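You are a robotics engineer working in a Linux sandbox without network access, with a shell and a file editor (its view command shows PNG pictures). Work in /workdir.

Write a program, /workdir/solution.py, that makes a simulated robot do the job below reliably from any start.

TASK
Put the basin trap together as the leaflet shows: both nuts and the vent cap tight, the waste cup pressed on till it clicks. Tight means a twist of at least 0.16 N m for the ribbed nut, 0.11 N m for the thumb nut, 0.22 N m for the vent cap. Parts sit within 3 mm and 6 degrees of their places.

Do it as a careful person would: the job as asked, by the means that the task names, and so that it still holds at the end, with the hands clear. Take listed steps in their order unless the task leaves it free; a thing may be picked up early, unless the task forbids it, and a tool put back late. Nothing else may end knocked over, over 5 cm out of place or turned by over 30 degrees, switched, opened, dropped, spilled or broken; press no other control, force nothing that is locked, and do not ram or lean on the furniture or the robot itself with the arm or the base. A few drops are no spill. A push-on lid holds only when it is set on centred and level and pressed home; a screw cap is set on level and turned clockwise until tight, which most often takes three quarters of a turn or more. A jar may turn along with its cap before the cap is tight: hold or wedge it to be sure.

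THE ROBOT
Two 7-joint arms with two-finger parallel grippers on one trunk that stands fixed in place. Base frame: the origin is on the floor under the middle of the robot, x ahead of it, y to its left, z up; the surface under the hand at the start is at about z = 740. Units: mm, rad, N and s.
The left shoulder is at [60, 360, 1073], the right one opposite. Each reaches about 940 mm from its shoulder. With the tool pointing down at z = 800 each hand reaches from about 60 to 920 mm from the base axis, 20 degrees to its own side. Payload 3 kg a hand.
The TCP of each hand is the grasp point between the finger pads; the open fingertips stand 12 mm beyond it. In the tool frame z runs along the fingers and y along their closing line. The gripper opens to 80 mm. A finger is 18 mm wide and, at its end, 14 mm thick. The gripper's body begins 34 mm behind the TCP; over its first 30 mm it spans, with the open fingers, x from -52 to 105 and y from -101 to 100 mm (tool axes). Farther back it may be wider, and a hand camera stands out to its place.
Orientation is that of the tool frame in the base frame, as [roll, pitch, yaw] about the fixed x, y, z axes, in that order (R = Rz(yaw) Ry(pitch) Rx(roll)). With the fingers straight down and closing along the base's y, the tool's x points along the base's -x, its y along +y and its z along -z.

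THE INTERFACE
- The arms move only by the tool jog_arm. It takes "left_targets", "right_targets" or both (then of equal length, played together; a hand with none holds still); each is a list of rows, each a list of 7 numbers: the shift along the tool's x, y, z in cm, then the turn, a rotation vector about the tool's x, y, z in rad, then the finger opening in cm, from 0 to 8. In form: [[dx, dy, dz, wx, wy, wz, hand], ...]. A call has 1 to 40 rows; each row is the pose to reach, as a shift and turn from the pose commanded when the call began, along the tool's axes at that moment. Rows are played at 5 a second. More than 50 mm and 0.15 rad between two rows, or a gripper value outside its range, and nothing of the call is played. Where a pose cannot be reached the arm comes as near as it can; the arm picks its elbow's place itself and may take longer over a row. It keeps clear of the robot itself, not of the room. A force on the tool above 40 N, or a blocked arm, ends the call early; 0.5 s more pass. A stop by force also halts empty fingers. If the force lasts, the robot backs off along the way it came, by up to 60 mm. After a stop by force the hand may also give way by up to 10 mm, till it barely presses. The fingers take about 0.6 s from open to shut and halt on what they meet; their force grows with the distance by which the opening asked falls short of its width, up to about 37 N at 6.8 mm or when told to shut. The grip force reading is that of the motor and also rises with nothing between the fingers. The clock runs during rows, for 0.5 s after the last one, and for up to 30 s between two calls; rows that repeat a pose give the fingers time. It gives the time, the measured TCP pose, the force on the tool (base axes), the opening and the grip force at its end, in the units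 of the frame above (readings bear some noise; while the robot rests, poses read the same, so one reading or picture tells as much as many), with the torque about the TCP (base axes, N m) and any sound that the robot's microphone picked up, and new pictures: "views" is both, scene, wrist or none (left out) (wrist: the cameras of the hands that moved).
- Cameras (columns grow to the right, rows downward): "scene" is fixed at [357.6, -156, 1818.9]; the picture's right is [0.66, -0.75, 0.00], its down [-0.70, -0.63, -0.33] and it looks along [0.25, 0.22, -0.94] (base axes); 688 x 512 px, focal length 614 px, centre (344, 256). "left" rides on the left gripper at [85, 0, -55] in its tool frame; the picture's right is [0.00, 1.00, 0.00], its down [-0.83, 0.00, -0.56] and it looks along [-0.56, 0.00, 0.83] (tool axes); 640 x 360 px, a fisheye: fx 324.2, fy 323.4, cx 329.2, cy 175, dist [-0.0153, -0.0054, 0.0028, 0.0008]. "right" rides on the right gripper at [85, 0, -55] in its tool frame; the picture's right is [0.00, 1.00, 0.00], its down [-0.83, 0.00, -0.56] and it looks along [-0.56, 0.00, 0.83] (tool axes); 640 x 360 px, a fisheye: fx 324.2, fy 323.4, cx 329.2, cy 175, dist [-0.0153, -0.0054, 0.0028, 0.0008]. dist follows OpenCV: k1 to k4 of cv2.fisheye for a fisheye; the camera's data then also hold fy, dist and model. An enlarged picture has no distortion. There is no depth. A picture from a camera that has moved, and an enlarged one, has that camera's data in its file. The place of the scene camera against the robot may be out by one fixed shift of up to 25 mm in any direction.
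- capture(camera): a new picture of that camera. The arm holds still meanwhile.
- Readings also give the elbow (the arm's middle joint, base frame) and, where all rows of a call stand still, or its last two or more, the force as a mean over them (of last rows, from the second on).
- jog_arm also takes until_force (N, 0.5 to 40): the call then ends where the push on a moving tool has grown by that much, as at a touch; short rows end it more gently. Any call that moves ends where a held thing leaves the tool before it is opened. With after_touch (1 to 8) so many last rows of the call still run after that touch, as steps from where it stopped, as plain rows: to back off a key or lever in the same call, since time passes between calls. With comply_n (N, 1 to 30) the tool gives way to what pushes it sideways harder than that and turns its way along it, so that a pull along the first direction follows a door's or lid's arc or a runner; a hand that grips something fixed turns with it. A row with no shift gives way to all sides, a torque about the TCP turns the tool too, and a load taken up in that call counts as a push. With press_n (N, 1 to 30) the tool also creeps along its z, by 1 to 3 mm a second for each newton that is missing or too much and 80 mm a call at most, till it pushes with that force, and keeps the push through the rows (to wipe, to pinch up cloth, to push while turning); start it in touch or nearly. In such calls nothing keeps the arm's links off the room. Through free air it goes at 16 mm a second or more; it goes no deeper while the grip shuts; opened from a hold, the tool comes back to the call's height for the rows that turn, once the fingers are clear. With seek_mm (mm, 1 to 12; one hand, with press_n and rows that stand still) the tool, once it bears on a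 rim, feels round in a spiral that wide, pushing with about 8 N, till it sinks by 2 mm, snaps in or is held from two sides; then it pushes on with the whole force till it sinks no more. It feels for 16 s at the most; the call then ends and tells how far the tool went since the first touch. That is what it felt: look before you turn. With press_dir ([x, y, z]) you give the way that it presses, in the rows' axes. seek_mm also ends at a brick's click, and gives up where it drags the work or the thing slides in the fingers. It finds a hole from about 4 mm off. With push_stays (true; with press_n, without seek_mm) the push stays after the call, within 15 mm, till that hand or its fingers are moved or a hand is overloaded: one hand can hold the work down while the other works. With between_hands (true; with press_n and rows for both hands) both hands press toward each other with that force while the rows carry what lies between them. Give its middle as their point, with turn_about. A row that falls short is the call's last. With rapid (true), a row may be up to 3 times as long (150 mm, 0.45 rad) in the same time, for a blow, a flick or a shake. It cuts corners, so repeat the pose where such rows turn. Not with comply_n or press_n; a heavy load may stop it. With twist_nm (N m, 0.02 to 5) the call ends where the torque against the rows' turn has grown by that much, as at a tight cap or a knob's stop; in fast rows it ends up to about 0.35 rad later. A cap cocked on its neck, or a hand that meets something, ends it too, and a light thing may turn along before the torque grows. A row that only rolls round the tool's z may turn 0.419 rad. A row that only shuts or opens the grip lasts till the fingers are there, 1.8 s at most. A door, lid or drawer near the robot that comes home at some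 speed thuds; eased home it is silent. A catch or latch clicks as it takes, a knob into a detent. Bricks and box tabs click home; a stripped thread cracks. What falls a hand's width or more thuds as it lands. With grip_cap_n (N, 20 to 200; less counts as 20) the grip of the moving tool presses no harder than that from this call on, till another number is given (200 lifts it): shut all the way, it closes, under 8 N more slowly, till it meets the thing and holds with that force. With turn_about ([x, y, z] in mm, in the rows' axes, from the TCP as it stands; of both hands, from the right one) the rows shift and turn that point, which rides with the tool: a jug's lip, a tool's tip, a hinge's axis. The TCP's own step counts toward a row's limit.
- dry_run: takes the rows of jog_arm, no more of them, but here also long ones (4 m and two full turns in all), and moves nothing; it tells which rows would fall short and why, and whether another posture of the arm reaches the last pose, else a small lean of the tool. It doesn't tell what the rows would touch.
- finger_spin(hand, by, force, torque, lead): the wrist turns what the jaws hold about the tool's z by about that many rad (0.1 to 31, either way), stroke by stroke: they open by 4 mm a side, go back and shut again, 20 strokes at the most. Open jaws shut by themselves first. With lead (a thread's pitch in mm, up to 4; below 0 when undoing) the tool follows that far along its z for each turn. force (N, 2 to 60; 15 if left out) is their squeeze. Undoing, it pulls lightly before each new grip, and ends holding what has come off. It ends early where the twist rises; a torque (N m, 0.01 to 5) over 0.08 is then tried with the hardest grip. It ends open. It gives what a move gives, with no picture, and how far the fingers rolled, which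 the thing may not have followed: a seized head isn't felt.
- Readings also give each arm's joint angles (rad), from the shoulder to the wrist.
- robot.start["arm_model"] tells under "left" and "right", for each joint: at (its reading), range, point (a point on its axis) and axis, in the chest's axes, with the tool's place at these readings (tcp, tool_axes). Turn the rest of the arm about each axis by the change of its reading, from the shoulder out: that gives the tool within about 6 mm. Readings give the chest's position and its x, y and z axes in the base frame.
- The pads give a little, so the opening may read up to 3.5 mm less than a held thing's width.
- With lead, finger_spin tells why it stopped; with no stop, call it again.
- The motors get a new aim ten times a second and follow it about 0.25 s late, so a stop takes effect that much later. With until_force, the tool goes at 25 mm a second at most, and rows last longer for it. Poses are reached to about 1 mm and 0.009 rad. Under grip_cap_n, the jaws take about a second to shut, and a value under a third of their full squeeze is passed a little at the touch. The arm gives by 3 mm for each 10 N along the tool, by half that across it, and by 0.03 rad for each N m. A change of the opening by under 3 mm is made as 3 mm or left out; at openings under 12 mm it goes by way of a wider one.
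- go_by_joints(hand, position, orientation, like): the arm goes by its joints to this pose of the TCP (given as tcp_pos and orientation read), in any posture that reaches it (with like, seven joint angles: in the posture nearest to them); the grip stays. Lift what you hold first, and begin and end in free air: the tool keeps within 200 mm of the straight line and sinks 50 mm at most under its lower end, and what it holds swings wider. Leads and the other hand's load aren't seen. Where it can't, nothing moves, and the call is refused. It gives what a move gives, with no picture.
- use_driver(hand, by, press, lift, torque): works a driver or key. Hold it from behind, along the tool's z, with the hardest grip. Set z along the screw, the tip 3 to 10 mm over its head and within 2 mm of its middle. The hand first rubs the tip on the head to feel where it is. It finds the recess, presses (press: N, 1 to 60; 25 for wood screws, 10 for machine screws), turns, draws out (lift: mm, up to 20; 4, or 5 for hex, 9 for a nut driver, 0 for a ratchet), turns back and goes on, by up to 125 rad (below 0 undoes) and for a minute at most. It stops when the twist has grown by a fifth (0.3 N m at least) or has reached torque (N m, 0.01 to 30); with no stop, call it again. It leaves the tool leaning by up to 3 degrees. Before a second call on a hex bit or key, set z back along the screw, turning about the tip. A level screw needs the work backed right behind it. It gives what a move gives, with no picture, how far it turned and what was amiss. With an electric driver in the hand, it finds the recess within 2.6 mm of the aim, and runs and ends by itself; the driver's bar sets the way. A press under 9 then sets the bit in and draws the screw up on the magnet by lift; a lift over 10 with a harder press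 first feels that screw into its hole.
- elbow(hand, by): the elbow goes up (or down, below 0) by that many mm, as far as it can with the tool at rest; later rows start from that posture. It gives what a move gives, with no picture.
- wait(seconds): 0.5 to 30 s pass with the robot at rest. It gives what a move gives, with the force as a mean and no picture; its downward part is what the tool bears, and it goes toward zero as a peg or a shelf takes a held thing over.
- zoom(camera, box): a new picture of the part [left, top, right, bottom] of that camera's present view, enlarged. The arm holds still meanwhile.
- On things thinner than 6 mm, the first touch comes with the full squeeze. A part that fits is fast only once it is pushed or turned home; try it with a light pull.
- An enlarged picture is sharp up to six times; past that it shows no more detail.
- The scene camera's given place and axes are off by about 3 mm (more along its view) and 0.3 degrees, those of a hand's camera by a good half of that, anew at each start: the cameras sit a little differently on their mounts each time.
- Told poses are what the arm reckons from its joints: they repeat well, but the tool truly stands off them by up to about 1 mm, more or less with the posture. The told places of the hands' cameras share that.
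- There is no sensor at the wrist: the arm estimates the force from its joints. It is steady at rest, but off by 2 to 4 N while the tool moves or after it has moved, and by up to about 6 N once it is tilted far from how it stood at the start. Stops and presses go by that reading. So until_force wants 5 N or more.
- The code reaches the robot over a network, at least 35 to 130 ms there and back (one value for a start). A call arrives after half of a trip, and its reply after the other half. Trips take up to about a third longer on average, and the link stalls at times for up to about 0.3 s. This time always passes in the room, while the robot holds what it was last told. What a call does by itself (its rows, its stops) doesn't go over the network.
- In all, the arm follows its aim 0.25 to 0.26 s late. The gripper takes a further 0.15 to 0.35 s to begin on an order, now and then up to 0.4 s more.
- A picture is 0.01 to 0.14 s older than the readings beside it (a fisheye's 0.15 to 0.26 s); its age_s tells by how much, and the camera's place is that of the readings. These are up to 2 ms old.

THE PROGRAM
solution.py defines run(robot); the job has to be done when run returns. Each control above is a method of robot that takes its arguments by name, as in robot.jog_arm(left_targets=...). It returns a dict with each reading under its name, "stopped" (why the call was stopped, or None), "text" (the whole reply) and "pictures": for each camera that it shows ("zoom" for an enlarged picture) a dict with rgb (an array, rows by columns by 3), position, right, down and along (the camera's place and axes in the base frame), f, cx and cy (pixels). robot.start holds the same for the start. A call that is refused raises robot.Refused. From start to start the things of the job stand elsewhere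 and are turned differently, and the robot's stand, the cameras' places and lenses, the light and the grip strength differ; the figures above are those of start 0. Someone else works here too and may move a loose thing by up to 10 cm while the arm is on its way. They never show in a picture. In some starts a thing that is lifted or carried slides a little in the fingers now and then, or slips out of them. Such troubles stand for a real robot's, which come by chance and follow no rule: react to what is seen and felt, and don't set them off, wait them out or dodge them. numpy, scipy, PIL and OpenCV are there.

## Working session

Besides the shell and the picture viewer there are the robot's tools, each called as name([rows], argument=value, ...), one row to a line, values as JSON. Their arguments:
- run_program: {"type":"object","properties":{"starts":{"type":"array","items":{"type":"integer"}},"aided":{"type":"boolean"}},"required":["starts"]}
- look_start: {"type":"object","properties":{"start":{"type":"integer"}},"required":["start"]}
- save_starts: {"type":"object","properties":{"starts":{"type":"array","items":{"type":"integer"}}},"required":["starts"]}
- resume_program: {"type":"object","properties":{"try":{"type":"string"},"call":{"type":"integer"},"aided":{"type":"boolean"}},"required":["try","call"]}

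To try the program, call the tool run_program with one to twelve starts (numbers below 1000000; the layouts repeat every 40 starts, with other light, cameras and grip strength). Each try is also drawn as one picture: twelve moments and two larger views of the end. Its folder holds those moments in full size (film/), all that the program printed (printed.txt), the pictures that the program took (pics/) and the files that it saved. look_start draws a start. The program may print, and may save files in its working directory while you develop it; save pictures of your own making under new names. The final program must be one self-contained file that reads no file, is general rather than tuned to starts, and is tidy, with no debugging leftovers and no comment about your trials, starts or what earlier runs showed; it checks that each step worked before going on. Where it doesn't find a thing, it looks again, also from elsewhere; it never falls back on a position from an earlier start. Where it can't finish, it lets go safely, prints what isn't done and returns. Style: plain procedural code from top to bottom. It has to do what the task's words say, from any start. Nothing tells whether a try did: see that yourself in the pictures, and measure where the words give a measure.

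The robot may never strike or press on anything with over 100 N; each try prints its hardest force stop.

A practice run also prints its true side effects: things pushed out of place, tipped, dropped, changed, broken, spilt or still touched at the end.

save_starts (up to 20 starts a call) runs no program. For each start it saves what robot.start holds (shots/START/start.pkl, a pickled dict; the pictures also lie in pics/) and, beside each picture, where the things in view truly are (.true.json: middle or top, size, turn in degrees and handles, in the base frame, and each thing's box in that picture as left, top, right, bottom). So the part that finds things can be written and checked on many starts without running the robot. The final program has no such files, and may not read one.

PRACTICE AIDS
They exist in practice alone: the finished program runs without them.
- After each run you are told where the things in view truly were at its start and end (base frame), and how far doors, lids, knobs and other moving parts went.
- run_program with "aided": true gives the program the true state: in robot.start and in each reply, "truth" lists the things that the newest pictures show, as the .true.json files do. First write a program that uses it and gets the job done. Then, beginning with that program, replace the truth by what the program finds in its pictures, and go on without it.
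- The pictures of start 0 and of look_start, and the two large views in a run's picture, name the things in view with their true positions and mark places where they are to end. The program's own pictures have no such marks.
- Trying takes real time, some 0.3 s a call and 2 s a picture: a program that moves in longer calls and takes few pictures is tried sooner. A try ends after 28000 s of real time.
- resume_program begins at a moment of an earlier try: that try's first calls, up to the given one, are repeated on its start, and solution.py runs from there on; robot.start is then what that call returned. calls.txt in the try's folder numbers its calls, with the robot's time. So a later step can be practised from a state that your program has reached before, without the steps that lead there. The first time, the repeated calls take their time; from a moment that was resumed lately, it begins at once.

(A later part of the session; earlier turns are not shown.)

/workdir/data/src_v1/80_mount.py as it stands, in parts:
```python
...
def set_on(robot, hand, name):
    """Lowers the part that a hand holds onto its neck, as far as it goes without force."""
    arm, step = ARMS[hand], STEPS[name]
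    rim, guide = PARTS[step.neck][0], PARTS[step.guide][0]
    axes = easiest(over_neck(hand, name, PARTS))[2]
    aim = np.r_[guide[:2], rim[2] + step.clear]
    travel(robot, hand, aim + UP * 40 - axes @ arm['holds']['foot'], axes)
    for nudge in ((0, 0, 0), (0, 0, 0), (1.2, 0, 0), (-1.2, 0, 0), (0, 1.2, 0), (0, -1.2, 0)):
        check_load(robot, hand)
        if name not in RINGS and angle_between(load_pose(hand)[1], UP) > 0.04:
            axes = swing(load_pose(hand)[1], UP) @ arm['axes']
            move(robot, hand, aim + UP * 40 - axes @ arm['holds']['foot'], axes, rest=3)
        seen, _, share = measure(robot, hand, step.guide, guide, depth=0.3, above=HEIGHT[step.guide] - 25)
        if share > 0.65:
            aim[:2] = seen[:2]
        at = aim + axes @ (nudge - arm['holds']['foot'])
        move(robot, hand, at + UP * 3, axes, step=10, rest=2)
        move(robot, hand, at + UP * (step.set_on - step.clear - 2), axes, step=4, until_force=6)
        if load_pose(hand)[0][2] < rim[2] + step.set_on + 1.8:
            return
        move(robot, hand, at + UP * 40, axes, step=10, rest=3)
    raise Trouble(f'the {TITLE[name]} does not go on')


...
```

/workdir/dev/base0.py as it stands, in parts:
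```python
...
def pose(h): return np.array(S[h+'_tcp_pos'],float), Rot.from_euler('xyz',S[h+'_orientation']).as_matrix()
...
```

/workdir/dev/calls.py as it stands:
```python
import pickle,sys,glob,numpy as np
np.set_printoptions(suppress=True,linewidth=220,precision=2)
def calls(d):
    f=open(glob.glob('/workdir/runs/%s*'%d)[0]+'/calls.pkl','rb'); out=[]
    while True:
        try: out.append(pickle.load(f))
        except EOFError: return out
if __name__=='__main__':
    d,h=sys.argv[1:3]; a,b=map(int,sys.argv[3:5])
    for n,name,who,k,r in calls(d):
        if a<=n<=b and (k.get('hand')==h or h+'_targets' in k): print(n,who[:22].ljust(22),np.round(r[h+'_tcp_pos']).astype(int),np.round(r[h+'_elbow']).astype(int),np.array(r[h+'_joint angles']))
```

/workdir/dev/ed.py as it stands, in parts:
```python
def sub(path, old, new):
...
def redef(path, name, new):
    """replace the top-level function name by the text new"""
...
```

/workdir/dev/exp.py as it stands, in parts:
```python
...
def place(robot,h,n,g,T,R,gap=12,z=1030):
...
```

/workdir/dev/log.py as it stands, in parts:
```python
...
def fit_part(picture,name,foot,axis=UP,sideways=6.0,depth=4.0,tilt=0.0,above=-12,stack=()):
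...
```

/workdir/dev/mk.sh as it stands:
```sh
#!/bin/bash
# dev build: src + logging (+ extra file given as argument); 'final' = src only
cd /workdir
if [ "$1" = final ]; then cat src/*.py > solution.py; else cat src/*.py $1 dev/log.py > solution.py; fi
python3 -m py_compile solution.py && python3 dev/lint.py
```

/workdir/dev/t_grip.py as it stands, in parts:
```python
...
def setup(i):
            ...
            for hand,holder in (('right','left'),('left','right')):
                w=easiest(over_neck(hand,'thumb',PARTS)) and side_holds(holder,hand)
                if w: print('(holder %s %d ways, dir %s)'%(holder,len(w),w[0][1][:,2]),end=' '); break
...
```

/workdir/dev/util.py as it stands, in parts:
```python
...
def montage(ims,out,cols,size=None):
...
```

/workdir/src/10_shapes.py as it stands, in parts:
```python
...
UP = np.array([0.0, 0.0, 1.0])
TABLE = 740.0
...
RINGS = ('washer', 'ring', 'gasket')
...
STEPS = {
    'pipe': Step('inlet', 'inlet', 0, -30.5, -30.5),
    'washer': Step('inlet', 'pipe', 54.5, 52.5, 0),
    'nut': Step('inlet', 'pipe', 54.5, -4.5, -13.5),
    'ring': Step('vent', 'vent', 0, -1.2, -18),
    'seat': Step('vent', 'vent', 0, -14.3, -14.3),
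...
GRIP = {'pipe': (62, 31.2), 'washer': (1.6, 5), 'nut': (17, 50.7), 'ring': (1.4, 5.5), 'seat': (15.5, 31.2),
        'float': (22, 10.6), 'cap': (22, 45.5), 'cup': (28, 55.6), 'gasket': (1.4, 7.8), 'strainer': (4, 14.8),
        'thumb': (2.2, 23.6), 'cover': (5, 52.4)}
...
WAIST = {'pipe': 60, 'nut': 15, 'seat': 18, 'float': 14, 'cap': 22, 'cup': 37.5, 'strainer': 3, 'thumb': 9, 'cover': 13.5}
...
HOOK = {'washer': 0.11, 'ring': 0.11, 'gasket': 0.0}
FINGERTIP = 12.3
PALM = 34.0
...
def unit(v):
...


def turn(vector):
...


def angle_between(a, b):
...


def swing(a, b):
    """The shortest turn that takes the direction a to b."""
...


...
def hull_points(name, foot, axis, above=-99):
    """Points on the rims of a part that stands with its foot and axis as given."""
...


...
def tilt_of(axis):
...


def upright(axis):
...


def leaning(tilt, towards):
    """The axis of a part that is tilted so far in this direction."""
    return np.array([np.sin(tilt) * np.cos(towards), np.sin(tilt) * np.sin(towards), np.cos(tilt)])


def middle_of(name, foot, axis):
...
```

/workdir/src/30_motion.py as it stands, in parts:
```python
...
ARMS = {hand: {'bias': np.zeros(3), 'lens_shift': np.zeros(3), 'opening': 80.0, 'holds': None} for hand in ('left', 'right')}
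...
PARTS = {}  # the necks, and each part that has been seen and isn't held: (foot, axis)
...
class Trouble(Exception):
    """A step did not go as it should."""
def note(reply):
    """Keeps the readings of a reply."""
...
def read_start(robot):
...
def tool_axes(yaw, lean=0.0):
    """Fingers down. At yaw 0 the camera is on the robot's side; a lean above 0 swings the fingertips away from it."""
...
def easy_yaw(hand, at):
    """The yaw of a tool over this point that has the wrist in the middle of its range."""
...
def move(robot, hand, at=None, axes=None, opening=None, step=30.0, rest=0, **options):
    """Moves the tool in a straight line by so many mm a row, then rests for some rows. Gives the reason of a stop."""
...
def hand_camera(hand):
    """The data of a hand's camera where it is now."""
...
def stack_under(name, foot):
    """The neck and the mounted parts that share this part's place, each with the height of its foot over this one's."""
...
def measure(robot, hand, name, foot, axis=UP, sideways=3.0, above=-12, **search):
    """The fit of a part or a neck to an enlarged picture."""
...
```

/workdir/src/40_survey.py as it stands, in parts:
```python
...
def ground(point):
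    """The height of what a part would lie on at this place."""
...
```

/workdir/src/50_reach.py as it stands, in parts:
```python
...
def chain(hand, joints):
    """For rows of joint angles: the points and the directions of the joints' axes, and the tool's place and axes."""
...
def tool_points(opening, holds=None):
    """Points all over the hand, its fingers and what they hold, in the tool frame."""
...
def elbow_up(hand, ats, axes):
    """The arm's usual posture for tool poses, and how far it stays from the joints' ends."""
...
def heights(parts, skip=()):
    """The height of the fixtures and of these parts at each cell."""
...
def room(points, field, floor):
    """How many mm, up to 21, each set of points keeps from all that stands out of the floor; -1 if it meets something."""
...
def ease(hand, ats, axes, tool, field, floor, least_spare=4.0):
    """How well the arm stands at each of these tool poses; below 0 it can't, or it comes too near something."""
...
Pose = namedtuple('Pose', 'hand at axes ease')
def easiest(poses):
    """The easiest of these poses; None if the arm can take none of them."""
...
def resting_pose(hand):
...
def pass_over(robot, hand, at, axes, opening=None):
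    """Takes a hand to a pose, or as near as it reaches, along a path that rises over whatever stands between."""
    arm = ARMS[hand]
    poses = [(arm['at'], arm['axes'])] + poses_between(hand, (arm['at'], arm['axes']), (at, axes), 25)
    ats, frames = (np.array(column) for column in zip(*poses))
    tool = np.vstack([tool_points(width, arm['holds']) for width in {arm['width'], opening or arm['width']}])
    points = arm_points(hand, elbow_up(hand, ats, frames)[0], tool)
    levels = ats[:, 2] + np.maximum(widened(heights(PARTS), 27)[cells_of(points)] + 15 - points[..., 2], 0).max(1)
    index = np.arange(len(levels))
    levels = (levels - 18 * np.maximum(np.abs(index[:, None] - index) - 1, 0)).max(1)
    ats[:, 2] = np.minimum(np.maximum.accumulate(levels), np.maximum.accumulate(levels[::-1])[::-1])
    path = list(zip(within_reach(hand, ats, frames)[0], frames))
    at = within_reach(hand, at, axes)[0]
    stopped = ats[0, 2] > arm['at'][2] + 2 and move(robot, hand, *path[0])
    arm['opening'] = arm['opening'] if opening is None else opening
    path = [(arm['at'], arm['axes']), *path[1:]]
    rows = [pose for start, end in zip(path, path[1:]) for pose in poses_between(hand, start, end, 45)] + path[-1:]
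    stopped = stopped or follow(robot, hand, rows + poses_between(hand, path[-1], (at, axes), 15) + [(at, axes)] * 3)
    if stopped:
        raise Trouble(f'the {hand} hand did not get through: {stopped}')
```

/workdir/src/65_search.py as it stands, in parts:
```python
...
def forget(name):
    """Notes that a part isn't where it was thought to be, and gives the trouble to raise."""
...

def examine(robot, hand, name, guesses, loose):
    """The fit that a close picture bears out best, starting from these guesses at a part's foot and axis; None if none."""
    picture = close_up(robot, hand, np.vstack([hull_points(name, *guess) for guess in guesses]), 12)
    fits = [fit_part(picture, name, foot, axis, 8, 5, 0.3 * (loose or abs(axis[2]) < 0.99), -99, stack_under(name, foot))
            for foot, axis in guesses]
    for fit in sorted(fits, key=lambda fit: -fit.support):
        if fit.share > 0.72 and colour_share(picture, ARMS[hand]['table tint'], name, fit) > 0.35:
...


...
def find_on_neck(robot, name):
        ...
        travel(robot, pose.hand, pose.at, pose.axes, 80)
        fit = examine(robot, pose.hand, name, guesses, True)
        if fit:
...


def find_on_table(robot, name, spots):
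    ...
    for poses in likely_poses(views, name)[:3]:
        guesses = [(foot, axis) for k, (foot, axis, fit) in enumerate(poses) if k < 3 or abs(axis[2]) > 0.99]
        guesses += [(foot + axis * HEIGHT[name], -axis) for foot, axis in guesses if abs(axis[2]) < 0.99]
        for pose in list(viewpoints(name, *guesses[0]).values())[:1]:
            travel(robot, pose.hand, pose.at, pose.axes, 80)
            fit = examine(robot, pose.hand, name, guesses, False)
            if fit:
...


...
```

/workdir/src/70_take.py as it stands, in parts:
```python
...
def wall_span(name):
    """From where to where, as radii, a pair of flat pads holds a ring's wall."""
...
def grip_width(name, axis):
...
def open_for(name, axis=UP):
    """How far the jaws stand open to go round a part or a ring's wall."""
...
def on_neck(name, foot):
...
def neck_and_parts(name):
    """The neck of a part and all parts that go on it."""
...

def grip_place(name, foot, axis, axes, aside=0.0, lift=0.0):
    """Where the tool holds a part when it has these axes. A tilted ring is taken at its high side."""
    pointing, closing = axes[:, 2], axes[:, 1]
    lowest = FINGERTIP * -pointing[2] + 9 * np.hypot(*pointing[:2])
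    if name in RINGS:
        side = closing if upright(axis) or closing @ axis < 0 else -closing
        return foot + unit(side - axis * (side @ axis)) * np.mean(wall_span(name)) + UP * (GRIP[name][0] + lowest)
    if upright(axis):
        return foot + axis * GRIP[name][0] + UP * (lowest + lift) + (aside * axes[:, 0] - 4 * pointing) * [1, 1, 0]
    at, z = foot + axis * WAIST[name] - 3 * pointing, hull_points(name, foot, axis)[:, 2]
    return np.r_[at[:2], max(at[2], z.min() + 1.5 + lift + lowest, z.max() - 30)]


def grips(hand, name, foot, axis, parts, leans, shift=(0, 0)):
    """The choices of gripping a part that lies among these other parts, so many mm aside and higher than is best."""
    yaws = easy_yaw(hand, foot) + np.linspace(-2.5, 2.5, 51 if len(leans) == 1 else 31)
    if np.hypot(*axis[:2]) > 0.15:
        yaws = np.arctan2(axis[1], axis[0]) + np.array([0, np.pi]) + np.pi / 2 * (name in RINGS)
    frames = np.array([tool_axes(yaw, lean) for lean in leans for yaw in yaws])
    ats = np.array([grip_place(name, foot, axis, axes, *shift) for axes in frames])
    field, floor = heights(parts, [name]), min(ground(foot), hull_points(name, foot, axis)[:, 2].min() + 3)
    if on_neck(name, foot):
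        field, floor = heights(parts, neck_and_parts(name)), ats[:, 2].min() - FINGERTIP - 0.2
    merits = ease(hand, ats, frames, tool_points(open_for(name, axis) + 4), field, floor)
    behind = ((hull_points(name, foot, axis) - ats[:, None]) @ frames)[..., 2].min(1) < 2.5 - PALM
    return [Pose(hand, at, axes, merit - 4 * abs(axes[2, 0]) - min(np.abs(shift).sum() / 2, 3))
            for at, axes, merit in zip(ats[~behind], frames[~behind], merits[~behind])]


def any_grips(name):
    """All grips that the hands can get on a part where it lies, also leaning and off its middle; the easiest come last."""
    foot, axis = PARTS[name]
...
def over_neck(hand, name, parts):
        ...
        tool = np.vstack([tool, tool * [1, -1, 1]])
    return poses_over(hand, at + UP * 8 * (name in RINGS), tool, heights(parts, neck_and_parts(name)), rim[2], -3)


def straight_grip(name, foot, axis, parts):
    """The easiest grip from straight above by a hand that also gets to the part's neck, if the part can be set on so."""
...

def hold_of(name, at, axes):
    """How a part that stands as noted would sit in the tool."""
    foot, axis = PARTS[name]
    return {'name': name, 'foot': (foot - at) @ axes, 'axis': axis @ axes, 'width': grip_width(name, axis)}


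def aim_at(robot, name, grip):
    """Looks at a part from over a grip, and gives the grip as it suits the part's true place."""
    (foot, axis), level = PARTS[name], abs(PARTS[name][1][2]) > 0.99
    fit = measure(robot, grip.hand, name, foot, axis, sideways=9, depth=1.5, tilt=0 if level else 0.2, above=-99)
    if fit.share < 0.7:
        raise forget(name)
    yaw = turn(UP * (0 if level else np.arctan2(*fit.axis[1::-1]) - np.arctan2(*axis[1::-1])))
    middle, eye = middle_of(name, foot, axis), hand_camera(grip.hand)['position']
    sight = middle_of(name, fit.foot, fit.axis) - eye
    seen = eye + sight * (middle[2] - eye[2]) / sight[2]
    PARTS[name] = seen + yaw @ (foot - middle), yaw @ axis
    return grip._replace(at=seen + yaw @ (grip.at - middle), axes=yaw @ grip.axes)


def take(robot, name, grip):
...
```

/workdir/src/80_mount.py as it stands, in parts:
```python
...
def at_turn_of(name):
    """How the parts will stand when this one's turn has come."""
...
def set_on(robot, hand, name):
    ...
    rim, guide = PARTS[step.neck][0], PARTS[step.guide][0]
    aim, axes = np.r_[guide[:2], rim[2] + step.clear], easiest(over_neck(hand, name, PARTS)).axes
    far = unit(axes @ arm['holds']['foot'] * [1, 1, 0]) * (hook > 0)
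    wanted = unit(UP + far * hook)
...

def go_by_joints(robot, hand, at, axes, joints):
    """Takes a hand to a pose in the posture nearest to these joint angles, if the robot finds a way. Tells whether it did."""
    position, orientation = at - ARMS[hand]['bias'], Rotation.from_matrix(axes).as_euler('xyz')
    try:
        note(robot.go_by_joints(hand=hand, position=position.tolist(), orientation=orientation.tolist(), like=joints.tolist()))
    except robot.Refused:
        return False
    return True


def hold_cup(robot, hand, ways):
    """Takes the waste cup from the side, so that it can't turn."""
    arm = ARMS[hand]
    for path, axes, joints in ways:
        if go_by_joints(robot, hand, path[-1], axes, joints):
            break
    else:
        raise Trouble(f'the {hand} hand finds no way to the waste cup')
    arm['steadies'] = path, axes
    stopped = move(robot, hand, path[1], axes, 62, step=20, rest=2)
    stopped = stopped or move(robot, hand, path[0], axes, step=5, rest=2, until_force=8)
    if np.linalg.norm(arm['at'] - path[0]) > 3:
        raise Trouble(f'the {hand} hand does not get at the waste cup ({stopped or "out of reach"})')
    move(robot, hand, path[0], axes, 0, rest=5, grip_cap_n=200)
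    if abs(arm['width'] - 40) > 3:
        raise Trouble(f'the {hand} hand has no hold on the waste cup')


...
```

```bash
cd /workdir; sed -n '/== mount washer/,/== search ring/p' runs/030_start58/log.txt | grep -v "examine\|take<" | cut -c1-220; python3 dev/calls.py 030_start58 left 170 190
```

```text
[102 t255] == mount washer
[104 t261]   FIT 16 aim_at washer [799.43 240.72 756.03] d(tool) [3.6 1.2 1. ] tilt [-0.   0.1] up 0 share 1.00 sup 77 col 0.78  true [799.0, 239.0, 761.0] tilt 0
[110 t271] travel<set_on  l [787.2 255.3 902.7] w 0.0 F [-1.2  0.   1.8]  ['heard: thud', 'stopped in row 4 (left hand): the held thing left the tool; the commanded pose is now the measured one']
[110 t271] !! TROUBLE in mount the blue washer slipped out of the fingers
[110 t271] == mount washer
[110 t271] == search washer
[117 t281]   -> washer[799, 243, 757]0.75 nut[558, 0, 740]0.61 ring[832, 479, 757]0.87 seat[634, -96, 740]0.85 float[634, 83, 740]0.95 cap[634, -184, 740]0.93 cup[941, 243, 740]0.83 gasket[813, 319, 757]0.75 strainer[823
[119 t288]   -> (array([796.74, 241.43, 757.  ]), array([0., 0., 1.]))
[122 t295]   FIT 18 aim_at washer [796.74 241.96 756.34] d(tool) [-0.3  0.4  0.7] tilt [0. 0.] up 0 share 1.00 sup 76 col 0.79  true [796.0, 240.0, 761.0] tilt 0
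[130 t308]   FIT 19 check_load washer [788.19 116.68 957.57] d(tool) [ 1.5 -0.3  0.7] tilt [0.1 0.3] up 6 share 0.98 sup 44 col 0.93  true [788.0, 116.0, 963.0] tilt 6
[131 t308]   FIT 20 set_on pipe [789.84 115.9  833.95] d(tool) [-0.6  0.1  0.6] tilt [0.8 6. ] up 0 share 0.97 sup 44 col 0.98  true [790.0, 115.0, 877.0] tilt 0
[132 t311] set_on<mount  l [803.1 120.5 938.6] w 5.4 F [-1.7 -0.3 -0.4]  
[133 t312] set_on<mount  l [802.9 121.1 934. ] w 5.4 F [-1.1  0.5 -0.3]  
[134 t314] set_on<mount  l [804.9 121.5 934.3] w 5.4 F [-2.4  0.   0.4]  
[135 t314] set_on<mount  l [804.7 121.8 932.6] w 5.4 F [-1.8 -0.4  6. ] {'until_force': 6} 
[136 t315] set_on<mount  l [805.8 122.7 932. ] w 5.4 F [-0.3 -0.6  6.1]  
[137 t318] let_go<set_on  l [804.9 122.9 929.2] w 17.6 F [-0.2 -1.8  1.2]  
[138 t320] let_go<set_on  l [807.  123.  967.2] w 17.6 F [-0.2  0.3  0.3]  
[138 t320] == in_place left washer
[140 t322]   FIT 21 in_place washer [791.42 116.11 863.95] d(tool) [-1.3  1.   1.1] tilt [0.1 0.3] up 0 share 0.90 sup 41 col 0.90  true [791.0, 115.0, 869.0] tilt 0
[140 t322]   -> True
[140 t322] == mount nut
[143 t328]   FIT 22 aim_at nut [554.27  -1.52 739.55] d(tool) [-2.1 -3.1  0.5] tilt [-0.  -0.2] up 0 share 0.96 sup 64 col 0.94  true [554.0, -3.0, 753.0] tilt 0
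[150 t340]   FIT 23 check_load nut [789.51 116.09 959.56] d(tool) [-0.2  0.9  0.7] tilt [ 0.4 -0.2] up 1 share 0.84 sup 41 col 0.90  true [789.0, 115.0, 973.0] tilt 0
[151 t340]   FIT 24 set_on pipe [790.84 116.14 833.78] d(tool) [-0.8  1.2  0.7] tilt [0.  0.3] up 0 share 0.97 sup 31 col 0.98  true [790.0, 115.0, 877.0] tilt 0
[152 t342] set_on<mount  l [789.7 115.5 953.8] w 51.0 F [-1.5 -0.5  2.3]  
[153 t347] set_on<mount  l [789.5 116.6 890. ] w 51.0 F [-2.8 -0.2  1.5] {'until_force': 6} ['TOUCH']
[154 t363] spin<set_on finger_spin l [789.8 115.4 888.3] w 65.1 F [-0.7 -0.5  0.3] {'by': 3, 'torque': 0.3, 'lead': 3} ['fingers rolled: 3.002', 'strokes: 3']
[155 t365] let_go<set_on  l [789.8 115.4 888.3] w 78.0 F [-0.7 -0.5  0.3]  
[156 t367] let_go<set_on  l [789.3 115.3 923.2] w 78.0 F [-1.8 -0.4 -0.2]  
[159 t375] screw_tight<finish  l [791.5 115.3 885.5] w 66.2 F [-1.4  0.9  2.5] {'until_force': 5} ['TOUCH']
[160 t377] screw_tight<finish  l [790.6 114.8 885.5] w 49.7 F [-4.1 -0.7  2.6]  
[161 t438] spin<screw_tight finger_spin l [790.2 115.4 885.3] w 75.6 F [-1.3  0.1  0.5] {'by': 20, 'torque': 0.3} ['fingers rolled: 15.359', 'strokes: 6']
[162 t462] spin<screw_tight finger_spin l [790.2 115.2 885.8] w 74.5 F [-1.5 -0.7 -0.8] {'by': 20, 'torque': 0.3} ['fingers rolled: 0.192', 'strokes: 2', 'stopped: the twist at the wrist rose to the torque asked for']
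[163 t463] screw_tight<finish  l [790.2 115.2 885.8] w 74.5 F [-1.5 -0.7 -0.8]  
[164 t465] screw_tight<finish  l [790.7 115.8 949.1] w 74.5 F [-0.8 -3.   1.8]  
[164 t465] == in_place left nut
[166 t467]   FIT 25 in_place nut [790.41 115.8  850.61] d(tool) [-1.1 -0.   0.9] tilt [ 0.9 -0.1] up 1 share 0.81 sup 31 col 0.96  true [790.0, 115.0, 864.0] tilt 0
[166 t467]   -> True
[166 t467] == mount ring
[169 t474]   FIT 26 aim_at ring [829.85 476.94 756.75] d(tool) [ 4.6 -0.5  0.2] tilt [-0.1  0. ] up 0 share 0.99 sup 84 col 0.95  true [829.0, 476.0, 759.0] tilt 0
[177 t488]   FIT 27 check_load ring [788.21  26.5  924.72] d(tool) [0.1 0.1 0.7] tilt [1.  0.5] up 6 share 0.98 sup 52 col 0.89  true [788.0, 26.0, 928.0] tilt 6
[178 t488]   FIT 28 set_on vent [790.13  25.98 885.53] d(tool) [-0.4  0.1 -0.5] tilt [0.3 6.5] up 0 share 0.82 sup 31  
[179 t491] set_on<mount  l [805.5  31.7 906.6] w 5.4 F [-1.5 -0.9  1. ]  
[180 t492] set_on<mount  l [805.4  31.8 901.9] w 5.4 F [-2.4 -0.2  2.1]  
[181 t493] set_on<mount  l [807.5  32.2 901.8] w 5.4 F [-1.2  1.   1.4]  
[182 t494] set_on<mount  l [807.6  32.2 899.3] w 5.4 F [-0.3  0.2  0.6] {'until_force': 6} 
[183 t495] set_on<mount  l [806.3  33.1 898.7] w 5.4 F [-0.5 -3.2  1.3]  
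[184 t497] let_go<set_on  l [804.6  34.2 899.1] w 17.3 F [ 0.1 -4.1  2.6]  
[185 t498] let_go<set_on  l [804.7  33.  933.6] w 17.3 F [-0.9 -1.6 -0.4]  
[185 t498] == in_place left ring
[187 t501]   FIT 29 in_place ring [790.91  23.2  865.41] d(tool) [-3.3 -0.1  1.6] tilt [10.9  6.3] up 13 share 0.69 sup -2 col 0.26  true [788.0, 25.0, 881.0] tilt 29
[187 t501]   -> False
[187 t501] !! TROUBLE in mount the red ring is not where it should be
[187 t501] == mount ring
[187 t501] == search ring
170 take<fetch             [813 488 785] [ 376  389 1150] [-0.04  1.08 -0.2   1.13  0.21  0.95  0.71]
171 take<fetch             [813 488 769] [ 378  390 1139] [-0.04  1.12 -0.19  1.11  0.21  0.94  0.71]
172 take<fetch             [813 488 770] [ 378  390 1140] [-0.04  1.11 -0.19  1.11  0.21  0.93  0.71]
173 take<fetch             [813 488 771] [ 378  391 1139] [-0.05  1.12 -0.19  1.1   0.22  0.95  0.71]
174 take<fetch             [813 489 796] [ 374  389 1157] [-0.04  1.06 -0.2   1.14  0.21  0.96  0.71]
175 travel<set_on          [812 488 802] [ 373  389 1162] [-0.04  1.04 -0.2   1.15  0.21  0.96  0.71]
176 travel<set_on          [805  33 941] [ 352  234 1148] [ 0.37  1.09  0.15  0.72 -0.23  1.27 -0.72]
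179 set_on<mount           [806  32 907] [ 354  234 1138] [ 0.37  1.12  0.15  0.75 -0.24  1.21 -0.72]
180 set_on<mount           [805  32 902] [ 355  234 1135] [ 0.36  1.13  0.15  0.74 -0.23  1.21 -0.71]
181 set_on<mount           [808  32 902] [ 356  231 1125] [ 0.37  1.16  0.15  0.68 -0.24  1.24 -0.71]
182 set_on<mount           [808  32 899] [ 355  233 1131] [ 0.37  1.14  0.15  0.73 -0.24  1.21 -0.71]
183 set_on<mount           [806  33 899] [ 357  227 1099] [ 0.41  1.24  0.04  0.54 -0.09  1.33 -0.77]
184 let_go<set_on          [805  34 899] [ 356  229 1113] [ 0.41  1.19  0.04  0.62 -0.09  1.29 -0.77]
185 let_go<set_on          [805  33 934] [ 357  225 1096] [ 0.42  1.24  0.04  0.43 -0.09  1.42 -0.78]
186 travel<in_place        [789  27 917] [ 353  226 1125] [ 0.43  1.16 -0.    0.63  0.01  1.36 -0.79]
188 travel<find_on_neck    [786  28 933] [ 350  228 1144] [ 0.43  1.1  -0.    0.69  0.    1.36 -0.79]
189 travel<find_on_neck    [788  27 934] [ 352  227 1133] [ 0.43  1.13 -0.    0.63  0.    1.38 -0.79]
```

```bash
cd /workdir; python3 - <<'E'
import sys; sys.path.insert(0,'dev')
from util import *; import glob
fs=[glob.glob('runs/030_start58/fit_%03d_*.jpg'%k)[0] for k in (27,28,37)]+[glob.glob('runs/030_start40/fit_%03d_*.jpg'%k)[0] for k in (55,)]
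montage([np.array(Image.open(f)) for f in fs],'/tmp/a.png',4,440)
E
```

```text
(no output)
```

View /tmp/a.png

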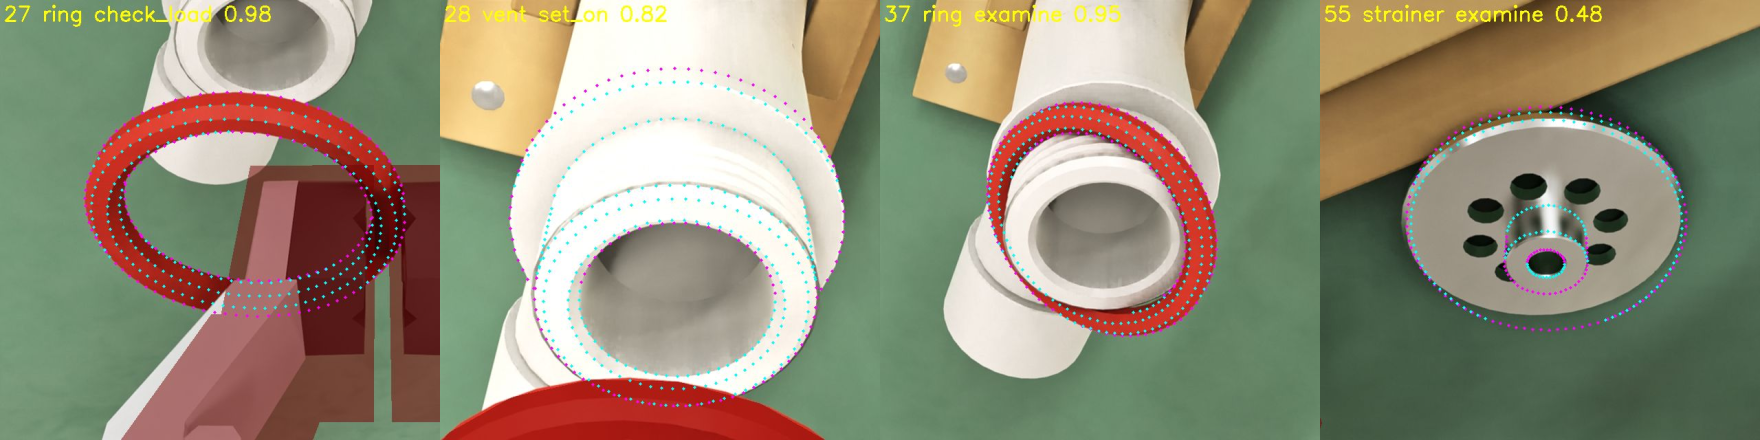

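```bash
cd /workdir; cat > /tmp/x.py <<'E'
def swivel(hand):
    p = chain(hand, ARMS[hand]['joints'][None])[0][0]
    return (p[3] - p[0]) @ unit(np.cross(UP, p[5] - p[0]))
def run(robot):
    read_start(robot)
    for hand,sy in (('right',-1),('left',1)):
        arm=ARMS[hand]
        def rep(tag,r=None): print(tag,_c[2],arm['at'].round(1),arm['joints'],'sw %.0f'%swivel(hand),[l for l in r['text'].split('\n') if not l.startswith(('left_','right_','chest','time','truth'))] if r else '')
        for at,yaws in (([560,sy*200,1080],(2.2,-2.2)),([760,sy*300,1080],(2.2,)),([400,sy*400,1080],(-2,))):
            at=np.array(at,float)
            for y in yaws:
                move(robot,hand,at,tool_axes(easy_yaw(hand,at)+y),rest=3); rep('moved')
                r=note(robot.elbow(hand=hand,by=200)); rep('  elbow',r)
        move(robot,hand,*resting_pose(hand),rest=3); rep('park')
        r=note(robot.elbow(hand=hand,by=200)); rep('  elbow',r)
        r=note(robot.elbow(hand=hand,by=200)); rep('  elbow',r)
        move(robot,hand,rest=3); rep('rest')
E
dev/mk.sh /tmp/x.py
```

```text
unused: []
longest line 212
```

run_program(starts=[11], aided=true)

```text
start 11: the program ran to its end; ended at 79 s after 31 calls; force stops 0; side effects: none; picture: runs/031_start11/film.png
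truly, at the start (base frame, mm): inlet pipe middle [477.0, 97.0, 782.0], turned 162.0 degrees; blue washer middle [642.0, 287.0, 761.0], turned -81.0 degrees; red ring middle [606.0, 524.0, 759.0], turned -81.0 degrees; valve seat middle [586.0, -154.0, 752.0], turned -58.0 degrees; valve float middle [475.0, -352.0, 756.0], turned -26.0 degrees; black gasket middle [630.0, 364.0, 760.0], turned -81.0 degrees; strainer middle [617.0, 448.0, 762.0], turned -81.0 degrees; drain cover middle [420.0, -106.0, 751.0], turned -7.0 degrees; ribbed nut middle [817.0, 461.0, 753.0], turned 84.0 degrees; vent cap middle [538.0, -76.0, 761.0], turned -173.0 degrees; waste cup middle [469.0, 467.0, 774.0], turned -5.0 degrees; thumb nut middle [526.0, -230.0, 746.0], turned 77.0 degrees; ribbed board middle [624.0, 404.0, 748.0], turned -81.0 degrees; leaflet middle [837.0, -59.0, 873.0], turned -92.0 degrees
truly, at the end (base frame, mm): inlet pipe middle [477.0, 97.0, 782.0], turned 162.0 degrees; blue washer middle [642.0, 287.0, 761.0], turned -81.0 degrees; red ring middle [606.0, 524.0, 759.0], turned -81.0 degrees; valve seat middle [586.0, -154.0, 752.0], turned -58.0 degrees; valve float middle [475.0, -352.0, 756.0], turned -26.0 degrees; black gasket middle [630.0, 364.0, 760.0], turned -81.0 degrees; strainer middle [617.0, 448.0, 762.0], turned -81.0 degrees; drain cover middle [420.0, -106.0, 751.0], turned -7.0 degrees; ribbed nut middle [817.0, 461.0, 753.0], turned 84.0 degrees; vent cap middle [538.0, -76.0, 761.0], turned -173.0 degrees; waste cup middle [469.0, 467.0, 774.0], turned -5.0 degrees; thumb nut middle [526.0, -230.0, 746.0], turned 77.0 degrees
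2.13  0.    1.08  1.41] sw 1 ['right hand out of reach, approached as far as the arm can: row 1']
moved 23.9 [ 759.4 -300.3 1079.7] [-0.05  0.5   0.17  1.36 -0.09  1.29 -2.94] sw -13 
  elbow 24.8 [ 759.4 -300.3 1079.7] [-0.05  0.5   0.17  1.36 -0.09  1.29 -2.94] sw -13 ['right hand out of reach, approached as far as the arm can: row 1']
moved 32.9 [ 400.5 -400.7 1080.2] [-0.3  -0.67  0.17  2.66  0.11  1.15  1.11] sw 42 
  elbow 33.7 [ 400.5 -400.7 1080.2] [-0.3  -0.67  0.17  2.66  0.11  1.15  1.11] sw 42 ['right hand out of reach, approached as far as the arm can: row 1']
park 36.8 [ 349.6 -430.1 1123.7] [-0.03 -0.86 -0.16  2.66 -0.13  1.33 -0.11] sw -61 
  elbow 37.7 [ 349.6 -430.1 1123.7] [-0.03 -0.86 -0.16  2.66 -0.13  1.33 -0.1 ] sw -61 ['right hand out of reach, approached as far as the arm can: row 1']
  elbow 38.5 [ 349.6 -430.1 1123.7] [-0.03 -0.86 -0.16  2.66 -0.13  1.33 -0.1 ] sw -61 ['right hand out of reach, approached as far as the arm can: row 1']
rest 39.9 [ 349.6 -430.1 1123.7] [-0.03 -0.86 -0.16  2.66 -0.13  1.33 -0.1 ] sw -61 
moved 42.6 [ 559.9  200.6 1079.4] [-0.   -0.08  0.3   2.13  0.02  1.08  1.4 ] sw -7 
  elbow 43.5 [ 559.9  200.6 1079.5] [-0.   -0.08  0.3   2.13  0.02  1.08  1.4 ] sw -7 ['left hand out of reach, approached as far as the arm can: row 1']
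moved 51.5 [ 560.3  199.7 1080. ] [ 0.16 -0.08  0.14  2.14  0.02  1.07 -3.  ] sw -3 
  elbow 52.4 [ 560.3  199.7 1080. ] [ 0.16 -0.08  0.14  2.14  0.02  1.07 -3.  ] sw -3 ['left hand out of reach, approached as far as the arm can: row 1']
moved 60.9 [ 760.7  299.8 1079.8] [ 0.25  0.51 -0.22  1.35  0.11  1.3   1.35] sw -17 
  elbow 61.7 [ 760.7  299.8 1079.8] [ 0.25  0.51 -0.22  1.35  0.11  1.3   1.35] sw -17 ['left hand out of reach, approached as far as the arm can: row 1']
moved 69.2 [ 399.4  398.9 1080.1] [ 0.3  -0.71 -0.37  2.66 -0.26  1.17 -2.55] sw 97 
  elbow 70.2 [ 399.8  398.8 1080.2] [ 0.13 -0.68 -0.22  2.66 -0.15  1.15 -2.65] sw 56 ['left hand out of reach, approached as far as the arm can: row 1']
park 75.4 [ 349.8  430.3 1123.6] [-0.53 -0.87  0.23  2.66  0.18  1.35 -0.42] sw -86 
  elbow 76.4 [ 349.5  430.7 1123.4] [-0.38 -0.85  0.11  2.66  0.08  1.33 -0.32] sw -40 ['left hand out of reach, approached as far as the arm can: row 1']
  elbow 77.2 [ 349.6  430.4 1123.6] [-0.38 -0.85  0.11  2.66  0.08  1.33 -0.32] sw -41 ['left hand out of reach, approached as far as the arm can: row 1']
rest 78.6 [ 349.6  430.4 1123.6] [-0.38 -0.85  0.11  2.66  0.08  1.33 -0.32] sw -41
```

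```bash
cd /workdir; python3 - <<'E'
import sys; sys.path.insert(0,'dev')
from ed import *
# posture control
redef('80','go_by_joints','')
redef('50','park','''
def go_by_joints(robot, hand, at, axes, joints):
    """Takes a hand to a pose in the posture nearest to these joint angles, if the robot finds a way. Tells whether it did."""
    position, orientation = at - ARMS[hand]['bias'], Rotation.from_matrix(axes).as_euler('xyz')
    try:
        note(robot.go_by_joints(hand=hand, position=position.tolist(), orientation=orientation.tolist(), like=joints.tolist()))
    except robot.Refused:
        return False
    return True


def raise_elbow(robot, hand):
    """The elbow drifts sideways as the wrist turns. This brings it back up, where it is clear of the room."""
    shoulder, elbow, wrist = chain(hand, ARMS[hand]['joints'][None])[0][0, [0, 3, 5]]
    if angle_between(unit(np.cross(wrist - shoulder, elbow - shoulder)), unit(np.cross(wrist - shoulder, UP))) > 0.3:
        note(robot.elbow(hand=hand, by=200))


def park(robot, hand):
    """Takes a hand up and to its own side, with the arm in its usual posture."""
    at, axes = resting_pose(hand)
    joints = elbow_up(hand, at[None], axes[None])[0][0]
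    if np.linalg.norm(ARMS[hand]['at'] - at) > 70:
        pass_over(robot, hand, at, axes)
        if np.abs(ARMS[hand]['joints'] - joints).max() > 0.25:
            go_by_joints(robot, hand, at, axes, joints)
''')
sub('50',"""        raise Trouble(f'the {hand} hand did not get through: {stopped}')
""","""        raise Trouble(f'the {hand} hand did not get through: {stopped}')
    raise_elbow(robot, hand)
""")
redef('50','poses_over','''
def poses_over(hand, at, tool, field, floor, least_spare, aside=0.0):
    """The choices of holding the tool straight down at a place, or so far from it along the tool's y, all round."""
    frames = np.array([tool_axes(easy_yaw(hand, at) + yaw) for yaw in np.linspace(-2.2, 2.2, 23)])
    ats = at + aside * frames[..., 1]
    return [Pose(hand, *choice) for choice in zip(ats, frames, ease(hand, ats, frames, tool, field, floor, least_spare))]
''')
redef('70','over_neck','''
def over_neck(hand, name, parts, side=1):
    """The choices of holding a part where it is set on. A ring is held at this side of it, tipped at first and then level."""
    rim, field = PARTS[STEPS[name].neck][0], heights(parts, neck_and_parts(name))
    at = rim + UP * (STEPS[name].set_on + GRIP[name][0] + FINGERTIP)
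    if name not in RINGS:
        return poses_over(hand, at, tool_points(open_for(name)), field, rim[2], -3)
    aside = side * np.mean(wall_span(name))
    tipped = (tool_points(40) + [0, aside, 0]) @ turn([-side * HOOK[name], 0, 0]).T
    return [min(pair, key=lambda pose: pose.ease) for pair in zip(
        poses_over(hand, at + UP * 8, tipped, field, rim[2], -3),
        poses_over(hand, at + UP * 8, tool_points(40), field, rim[2], -3, aside))]
''')
sub('80',"""    aim, axes = np.r_[guide[:2], rim[2] + step.clear], easiest(over_neck(hand, name, PARTS)).axes
""","""    aim = np.r_[guide[:2], rim[2] + step.clear]
    axes = max(over_neck(hand, name, PARTS, -np.sign(arm['holds']['foot'][1])), key=lambda pose: pose.ease).axes
""")
redef('70','grip_place','''
def grip_place(name, foot, axis, axes, aside=0.0, lift=0.0):
    """Where the tool holds a part when it has these axes. A tilted ring is taken at its high side."""
    pointing, closing = axes[:, 2], axes[:, 1]
    lowest = FINGERTIP * -pointing[2] + 9 * np.hypot(*pointing[:2])
    if name in RINGS:
        side = closing if upright(axis) or closing[:2] @ axis[:2] < 0 else -closing
        return foot + unit(side - axis * (side @ axis)) * np.mean(wall_span(name)) - pointing * (GRIP[name][0] + FINGERTIP)
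    if upright(axis):
        return foot + axis * GRIP[name][0] + UP * (lowest + lift) + (aside * axes[:, 0] - 4 * pointing) * [1, 1, 0]
    at, z = foot + axis * WAIST[name] - 3 * pointing, hull_points(name, foot, axis)[:, 2]
    return np.r_[at[:2], max(at[2], z.min() + 1.5 + lift + lowest, z.max() - 30)]
''')
redef('70','grips','''
def grips(hand, name, foot, axis, parts, leans, shift=(0, 0)):
    """The choices of gripping a part that lies among these other parts, so many mm aside and higher than is best."""
    yaws = easy_yaw(hand, foot) + np.linspace(-2.5, 2.5, 51 if len(leans) == 1 else 31)
    if np.hypot(*axis[:2]) > 0.15:
        yaws = np.arctan2(axis[1], axis[0]) + np.array([0, np.pi]) + np.pi / 2 * (name in RINGS)
    frames = np.array([tool_axes(yaw, lean) for lean in leans for yaw in yaws])
    if name in RINGS and not upright(axis):
        frames = np.vstack([swing(UP, unit(axis * share + UP * (1 - share))) @ frames for share in (0, 0.25, 0.5, 0.75)])
    ats = np.array([grip_place(name, foot, axis, axes, *shift) for axes in frames])
    field, floor = heights(parts, [name]), min(ground(foot), hull_points(name, foot, axis)[:, 2].min() + 3)
    if on_neck(name, foot):
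        field, floor = heights(parts, neck_and_parts(name)), ats[:, 2].min() - 45
    merits = ease(hand, ats, frames, tool_points(open_for(name, axis) + 4), field, floor)
    merits -= 15 * (1 + frames[..., 2] @ axis) if name in RINGS else 4 * np.abs(frames[:, 2, 0]) + min(np.abs(shift).sum() / 2, 3)
    behind = ((hull_points(name, foot, axis) - ats[:, None]) @ frames)[..., 2].min(1) < 2.5 - PALM
    return [Pose(hand, *choice) for choice in zip(ats[~behind], frames[~behind], merits[~behind])]
''')
redef('70','hold_of','''
def hold_of(name, at, axes):
    """How a part that stands as noted would sit in the tool. The pads turn a ring's wall square to them."""
    foot, axis = PARTS[name]
    holds = {'name': name, 'foot': (foot - at) @ axes, 'axis': axis @ axes, 'width': grip_width(name, axis)}
    if name in RINGS and not upright(axis):
        holds.update(foot=np.array([0, np.copysign(np.mean(wall_span(name)), holds['foot'][1]), FINGERTIP + GRIP[name][0]]), axis=-UP)
    return holds
''')
# tilted parts
sub('65',"def examine(robot, hand, name, guesses, loose):","def examine(robot, hand, name, guesses):")
sub('65',"""    fits = [fit_part(picture, name, foot, axis, 8, 5, 0.3 * (loose or abs(axis[2]) < 0.99), -99, stack_under(name, foot))
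            for foot, axis in guesses]
""","""    fits = [fit_part(picture, name, foot, axis, 8, 5, tilt, -99, stack_under(name, foot))
            for foot, axis in guesses for tilt in ((0, 0.3) if level(axis) else (0.3,))]
""")
sub('65',"examine(robot, pose.hand, name, guesses, True)","examine(robot, pose.hand, name, guesses)")
sub('65',"examine(robot, pose.hand, name, guesses, False)","examine(robot, pose.hand, name, guesses)")
sub('65',"if k < 3 or abs(axis[2]) > 0.99]","if k < 3 or level(axis)]")
sub('65',"in guesses if abs(axis[2]) < 0.99]","in guesses if not level(axis)]")
sub('10',"def leaning(","def level(axis):\n    return abs(axis[2]) > np.cos(0.04)\n\n\ndef leaning(")
redef('70','aim_at','''
def aim_at(robot, name, grip):
    """Looks at a part from over a grip, and gives the grip as it suits the part's true place."""
    foot, axis = PARTS[name]
    fit = measure(robot, grip.hand, name, foot, axis, sideways=9, depth=1.5, tilt=0 if level(axis) else 0.2, above=-99)
    if fit.share < 0.7:
        raise forget(name)
    yaw = turn(UP * (np.arctan2(*fit.axis[1::-1]) - np.arctan2(*axis[1::-1])) * (np.hypot(*axis[:2]) > 0.15))
    middle, eye = middle_of(name, foot, axis), hand_camera(grip.hand)['position']
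    sight = middle_of(name, fit.foot, fit.axis) - eye
    seen = eye + sight * (middle[2] - eye[2]) / sight[2]
    PARTS[name] = seen + yaw @ (foot - middle), yaw @ axis
    return grip._replace(at=seen + yaw @ (grip.at - middle), axes=yaw @ grip.axes)
''')
E
dev/mk.sh; python3 - <<'E'
import sys; sys.path.insert(0,'/workdir/dev')
from t_grip import *
# check the sign of the tipped ring model against set_on's own
for side in (1,-1):
    axes=tool_axes(0.3); foot=np.array([0,-side*20,13.7]); far=unit(axes@foot*[1,1,0]); wanted=unit(UP+far*0.11); A=swing(UP,wanted)@axes
    print(side,(axes.T@A).round(3)[1], turn([-side*0.11,0,0]).round(3)[1])
setup(18)
for n in ('washer','ring','gasket'):
  for side in (1,-1):
    p=max(over_neck('left',n,at_turn_of(n),side),key=lambda p:p.ease); print(n,side,p.at,p.axes[:,1],p.ease)
PARTS.update(at_turn_of('ring')); 
for tw in np.radians(np.arange(0,360,45)):
    ax=leaning(0.5,tw); PARTS['ring']=PARTS['vent'][0]+UP*-7+2*ax*[1,1,0],ax
    g=straight_grip('ring',*PARTS['ring'],PARTS); print(round(np.degrees(tw)),g and (g.hand,g.at,g.axes[:,2],round(g.ease,1)))
E
```

```text
unused: []
longest line 138
1 [-0.    0.99  0.11] [0.   0.99 0.11]
-1 [-0.    0.99 -0.11] [ 0.    0.99 -0.11]
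washer 1 [786.  116.  939.4] [0.3  0.95 0.  ] 23.61040811392946
washer -1 [786.  116.  939.4] [0.9  0.44 0.  ] 23.86640811392946
ring 1 [797.61  42.37 905.5 ] [0.58 0.82 0.  ] 19.38547531962627
ring -1 [786.   26.  905.5] [0.94 0.35 0.  ] 20.405932829191322
gasket 1 [786.  116.  964.7] [0.3  0.95 0.  ] 23.344516151947047
gasket -1 [786.  116.  964.7] [0.9  0.44 0.  ] 23.600516151947048
0 ('left', array([769.35,  26.  , 901.32]), array([ 0.,  0., -1.]), np.float64(22.1))
45 ('left', array([774.22,  14.22, 901.32]), array([ 0.,  0., -1.]), np.float64(21.0))
90 None
135 None
180 None
225 None
270 ('left', array([786.  ,  42.65, 901.32]), array([ 0.,  0., -1.]), np.float64(20.6))
315 ('left', array([774.22,  37.78, 901.32]), array([ 0.,  0., -1.]), np.float64(21.7))
```

```bash
cd /workdir; python3 - <<'E'
import sys; sys.path.insert(0,'dev')
from ed import *
sub('70',"""        field, floor = heights(parts, neck_and_parts(name)), ats[:, 2].min() - 45
""","""        field, floor = heights(parts, neck_and_parts(name)), TABLE
        field[field < PARTS[STEPS[name].neck][0][2] + 1] = TABLE
""")
E
python3 - <<'E'
import sys; sys.path.insert(0,'/workdir/dev')
from t_grip import *
for lay in (18,11):
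  for n,z in (('ring',-7),('washer',47)):
    setup(lay); PARTS.update(at_turn_of(n)); print(lay,n,end=': ')
    for tw in np.radians(np.arange(0,360,45)):
        ax=leaning(0.5,tw); PARTS[n]=PARTS[STEPS[n].neck][0]+UP*z+2*ax*[1,1,0],ax
        g=straight_grip(n,*PARTS[n],PARTS); print(round(np.degrees(tw)),g and (g.hand[0],round(tilt_of(-g.axes[:,2]),2),round(float(g.ease),1)),end=' ')
    print()
E
cat dev/x_drop.py
```

```text
18 ring: 0 ('l', 0.0, 25.6) 45 ('l', 0.0, 25.2) 90 None 135 ('l', 0.38, 26.9) 180 ('l', 0.38, 27.0) 225 ('l', 0.38, 26.2) 270 ('l', 0.0, 24.9) 315 ('l', 0.0, 25.4) 
18 washer: 0 ('l', 0.0, 30.1) 45 ('l', 0.0, 29.6) 90 ('l', 0.38, 31.0) 135 ('l', 0.38, 31.1) 180 ('l', 0.38, 31.3) 225 ('l', 0.38, 31.3) 270 ('l', 0.12, 29.1) 315 ('l', 0.0, 29.5) 
11 ring: 0 ('r', 0.38, 33.3) 45 ('l', 0.38, 33.2) 90 ('l', 0.0, 30.9) 135 ('r', 0.38, 33.2) 180 ('r', 0.38, 33.3) 225 ('l', 0.38, 33.2) 270 ('l', 0.38, 32.6) 315 ('r', 0.38, 33.2) 
11 washer: 0 ('l', 0.38, 33.3) 45 ('l', 0.38, 33.3) 90 ('l', 0.38, 32.8) 135 ('r', 0.38, 33.2) 180 ('r', 0.38, 33.4) 225 ('l', 0.38, 33.3) 270 ('l', 0.38, 32.8) 315 ('r', 0.38, 33.1) 
def run(robot):
    restore(robot)
    rng=np.random.default_rng(int(abs(FIXTURES['trap'][0][1])))
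    out=[]
    def dump(): _pk.dump(out,open('drops.pkl','wb'))
    def look(name):
        x,y=LAST_SEEN[name][:2]; v0=_v[0]; c0=_c[0]
        views=look_at(robot,[(x-70,y-70),(x-70,y+70),(x+110,y)] )
        if name not in _T or _T[name][0]<=c0: _log('LOST',name); return None
        t=_T[name][1]; c=np.array(t['centre'],float); _log('LANDED',name,t,'from',LAST_SEEN[name])
        rec=dict(name=name,truth=t,views=list(range(v0+1,_v[0]+1)),zooms=[],fix=dict(FIXTURES),parts=dict(PARTS),all={n:v[1] for n,v in _T.items()})
        pose=easiest([p for h in ARMS for p in poses_over(h,np.r_[c[:2],TABLE+95],tool_points(80),heights(PARTS),TABLE)])
        if pose:
            hand,at,axes=pose
            opts=[p for p in poses_over(hand,at,tool_points(80),heights(PARTS),TABLE) if np.linalg.norm(p[2]-axes)>1.6]
            for p in (pose,easiest(opts)):
                if not p: continue
                travel(robot,*p,80)
                pic=close_up(robot,hand,c+box_corners((-1,1),(-1,1),(-1,1))*(max(t['size'])*.42),14)
                cv2.imwrite('zoom_%d_%d.jpg'%(len(out),len(rec['zooms'])),pic['rgb'][...,::-1])
                pic['rgb']=cv2.imencode('.png',pic['rgb'])[1]; pic['hidden']=cv2.imencode('.png',pic['hidden'])[1]; pic['hand']=hand
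                rec['zooms'].append(pic)
        out.append(rec); dump()
        return t
    for name in ['pipe','cup','cap','nut','cover','seat','float','thumb','strainer','washer']:
        for h in (90,170,220):
            try:
                if name not in PARTS: break
                g=easiest([o for hand in ARMS for o in grips(hand,name,PARTS[name][0],PARTS,[0])])
                if not g: break
                take(robot,name,*g); hand=g[0]; arm=ARMS[hand]
                near=arm['at']*[1,1,0]; spots=[s for s in free_spots(name,near) if np.linalg.norm((s-FIXTURES['trap'][0])[:2])>170 and 380<s[0]<680 and abs(s[1])<480 and np.linalg.norm((s-arm['shoulder'])[:2])<680]
                spot=min(spots,key=lambda s:np.linalg.norm((s-near)[:2]))
                a=rng.uniform(0,6.28); d=np.array([np.cos(a),np.sin(a),0.3])
                axes=tool_axes(easy_yaw(hand,spot),rng.uniform(-.15,.15))
                travel(robot,hand,spot+UP*(h+GRIP[name][0])-d*60,axes)
                rows=[[*map(float,(d*k*15)@arm['axes']/10),0,0,0,0.0 if k<2 else min(8,(arm['width']+20)/10)] for k in range(1,8)]
                arm['holds']=None; note(robot.jog_arm(**{hand+'_targets':rows})); arm['opening']=80.0
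                note(robot.wait(seconds=2)); LAST_SEEN[name]=spot
                t=look(name)
                if not t: break
                c=np.array(t['centre'],float)
                if t['tilt']>5 or name in RINGS:
                    PARTS[name]=np.r_[c[:2],TABLE],UP
                    break
                PARTS[name]=np.r_[c[:2],ground(c)],UP
            except Trouble as e: _log('TROUBLE',e); break
    for hand in ARMS: park(robot,hand)
    open('state_%d.pkl'%_c[0],'wb').write(_state())
```

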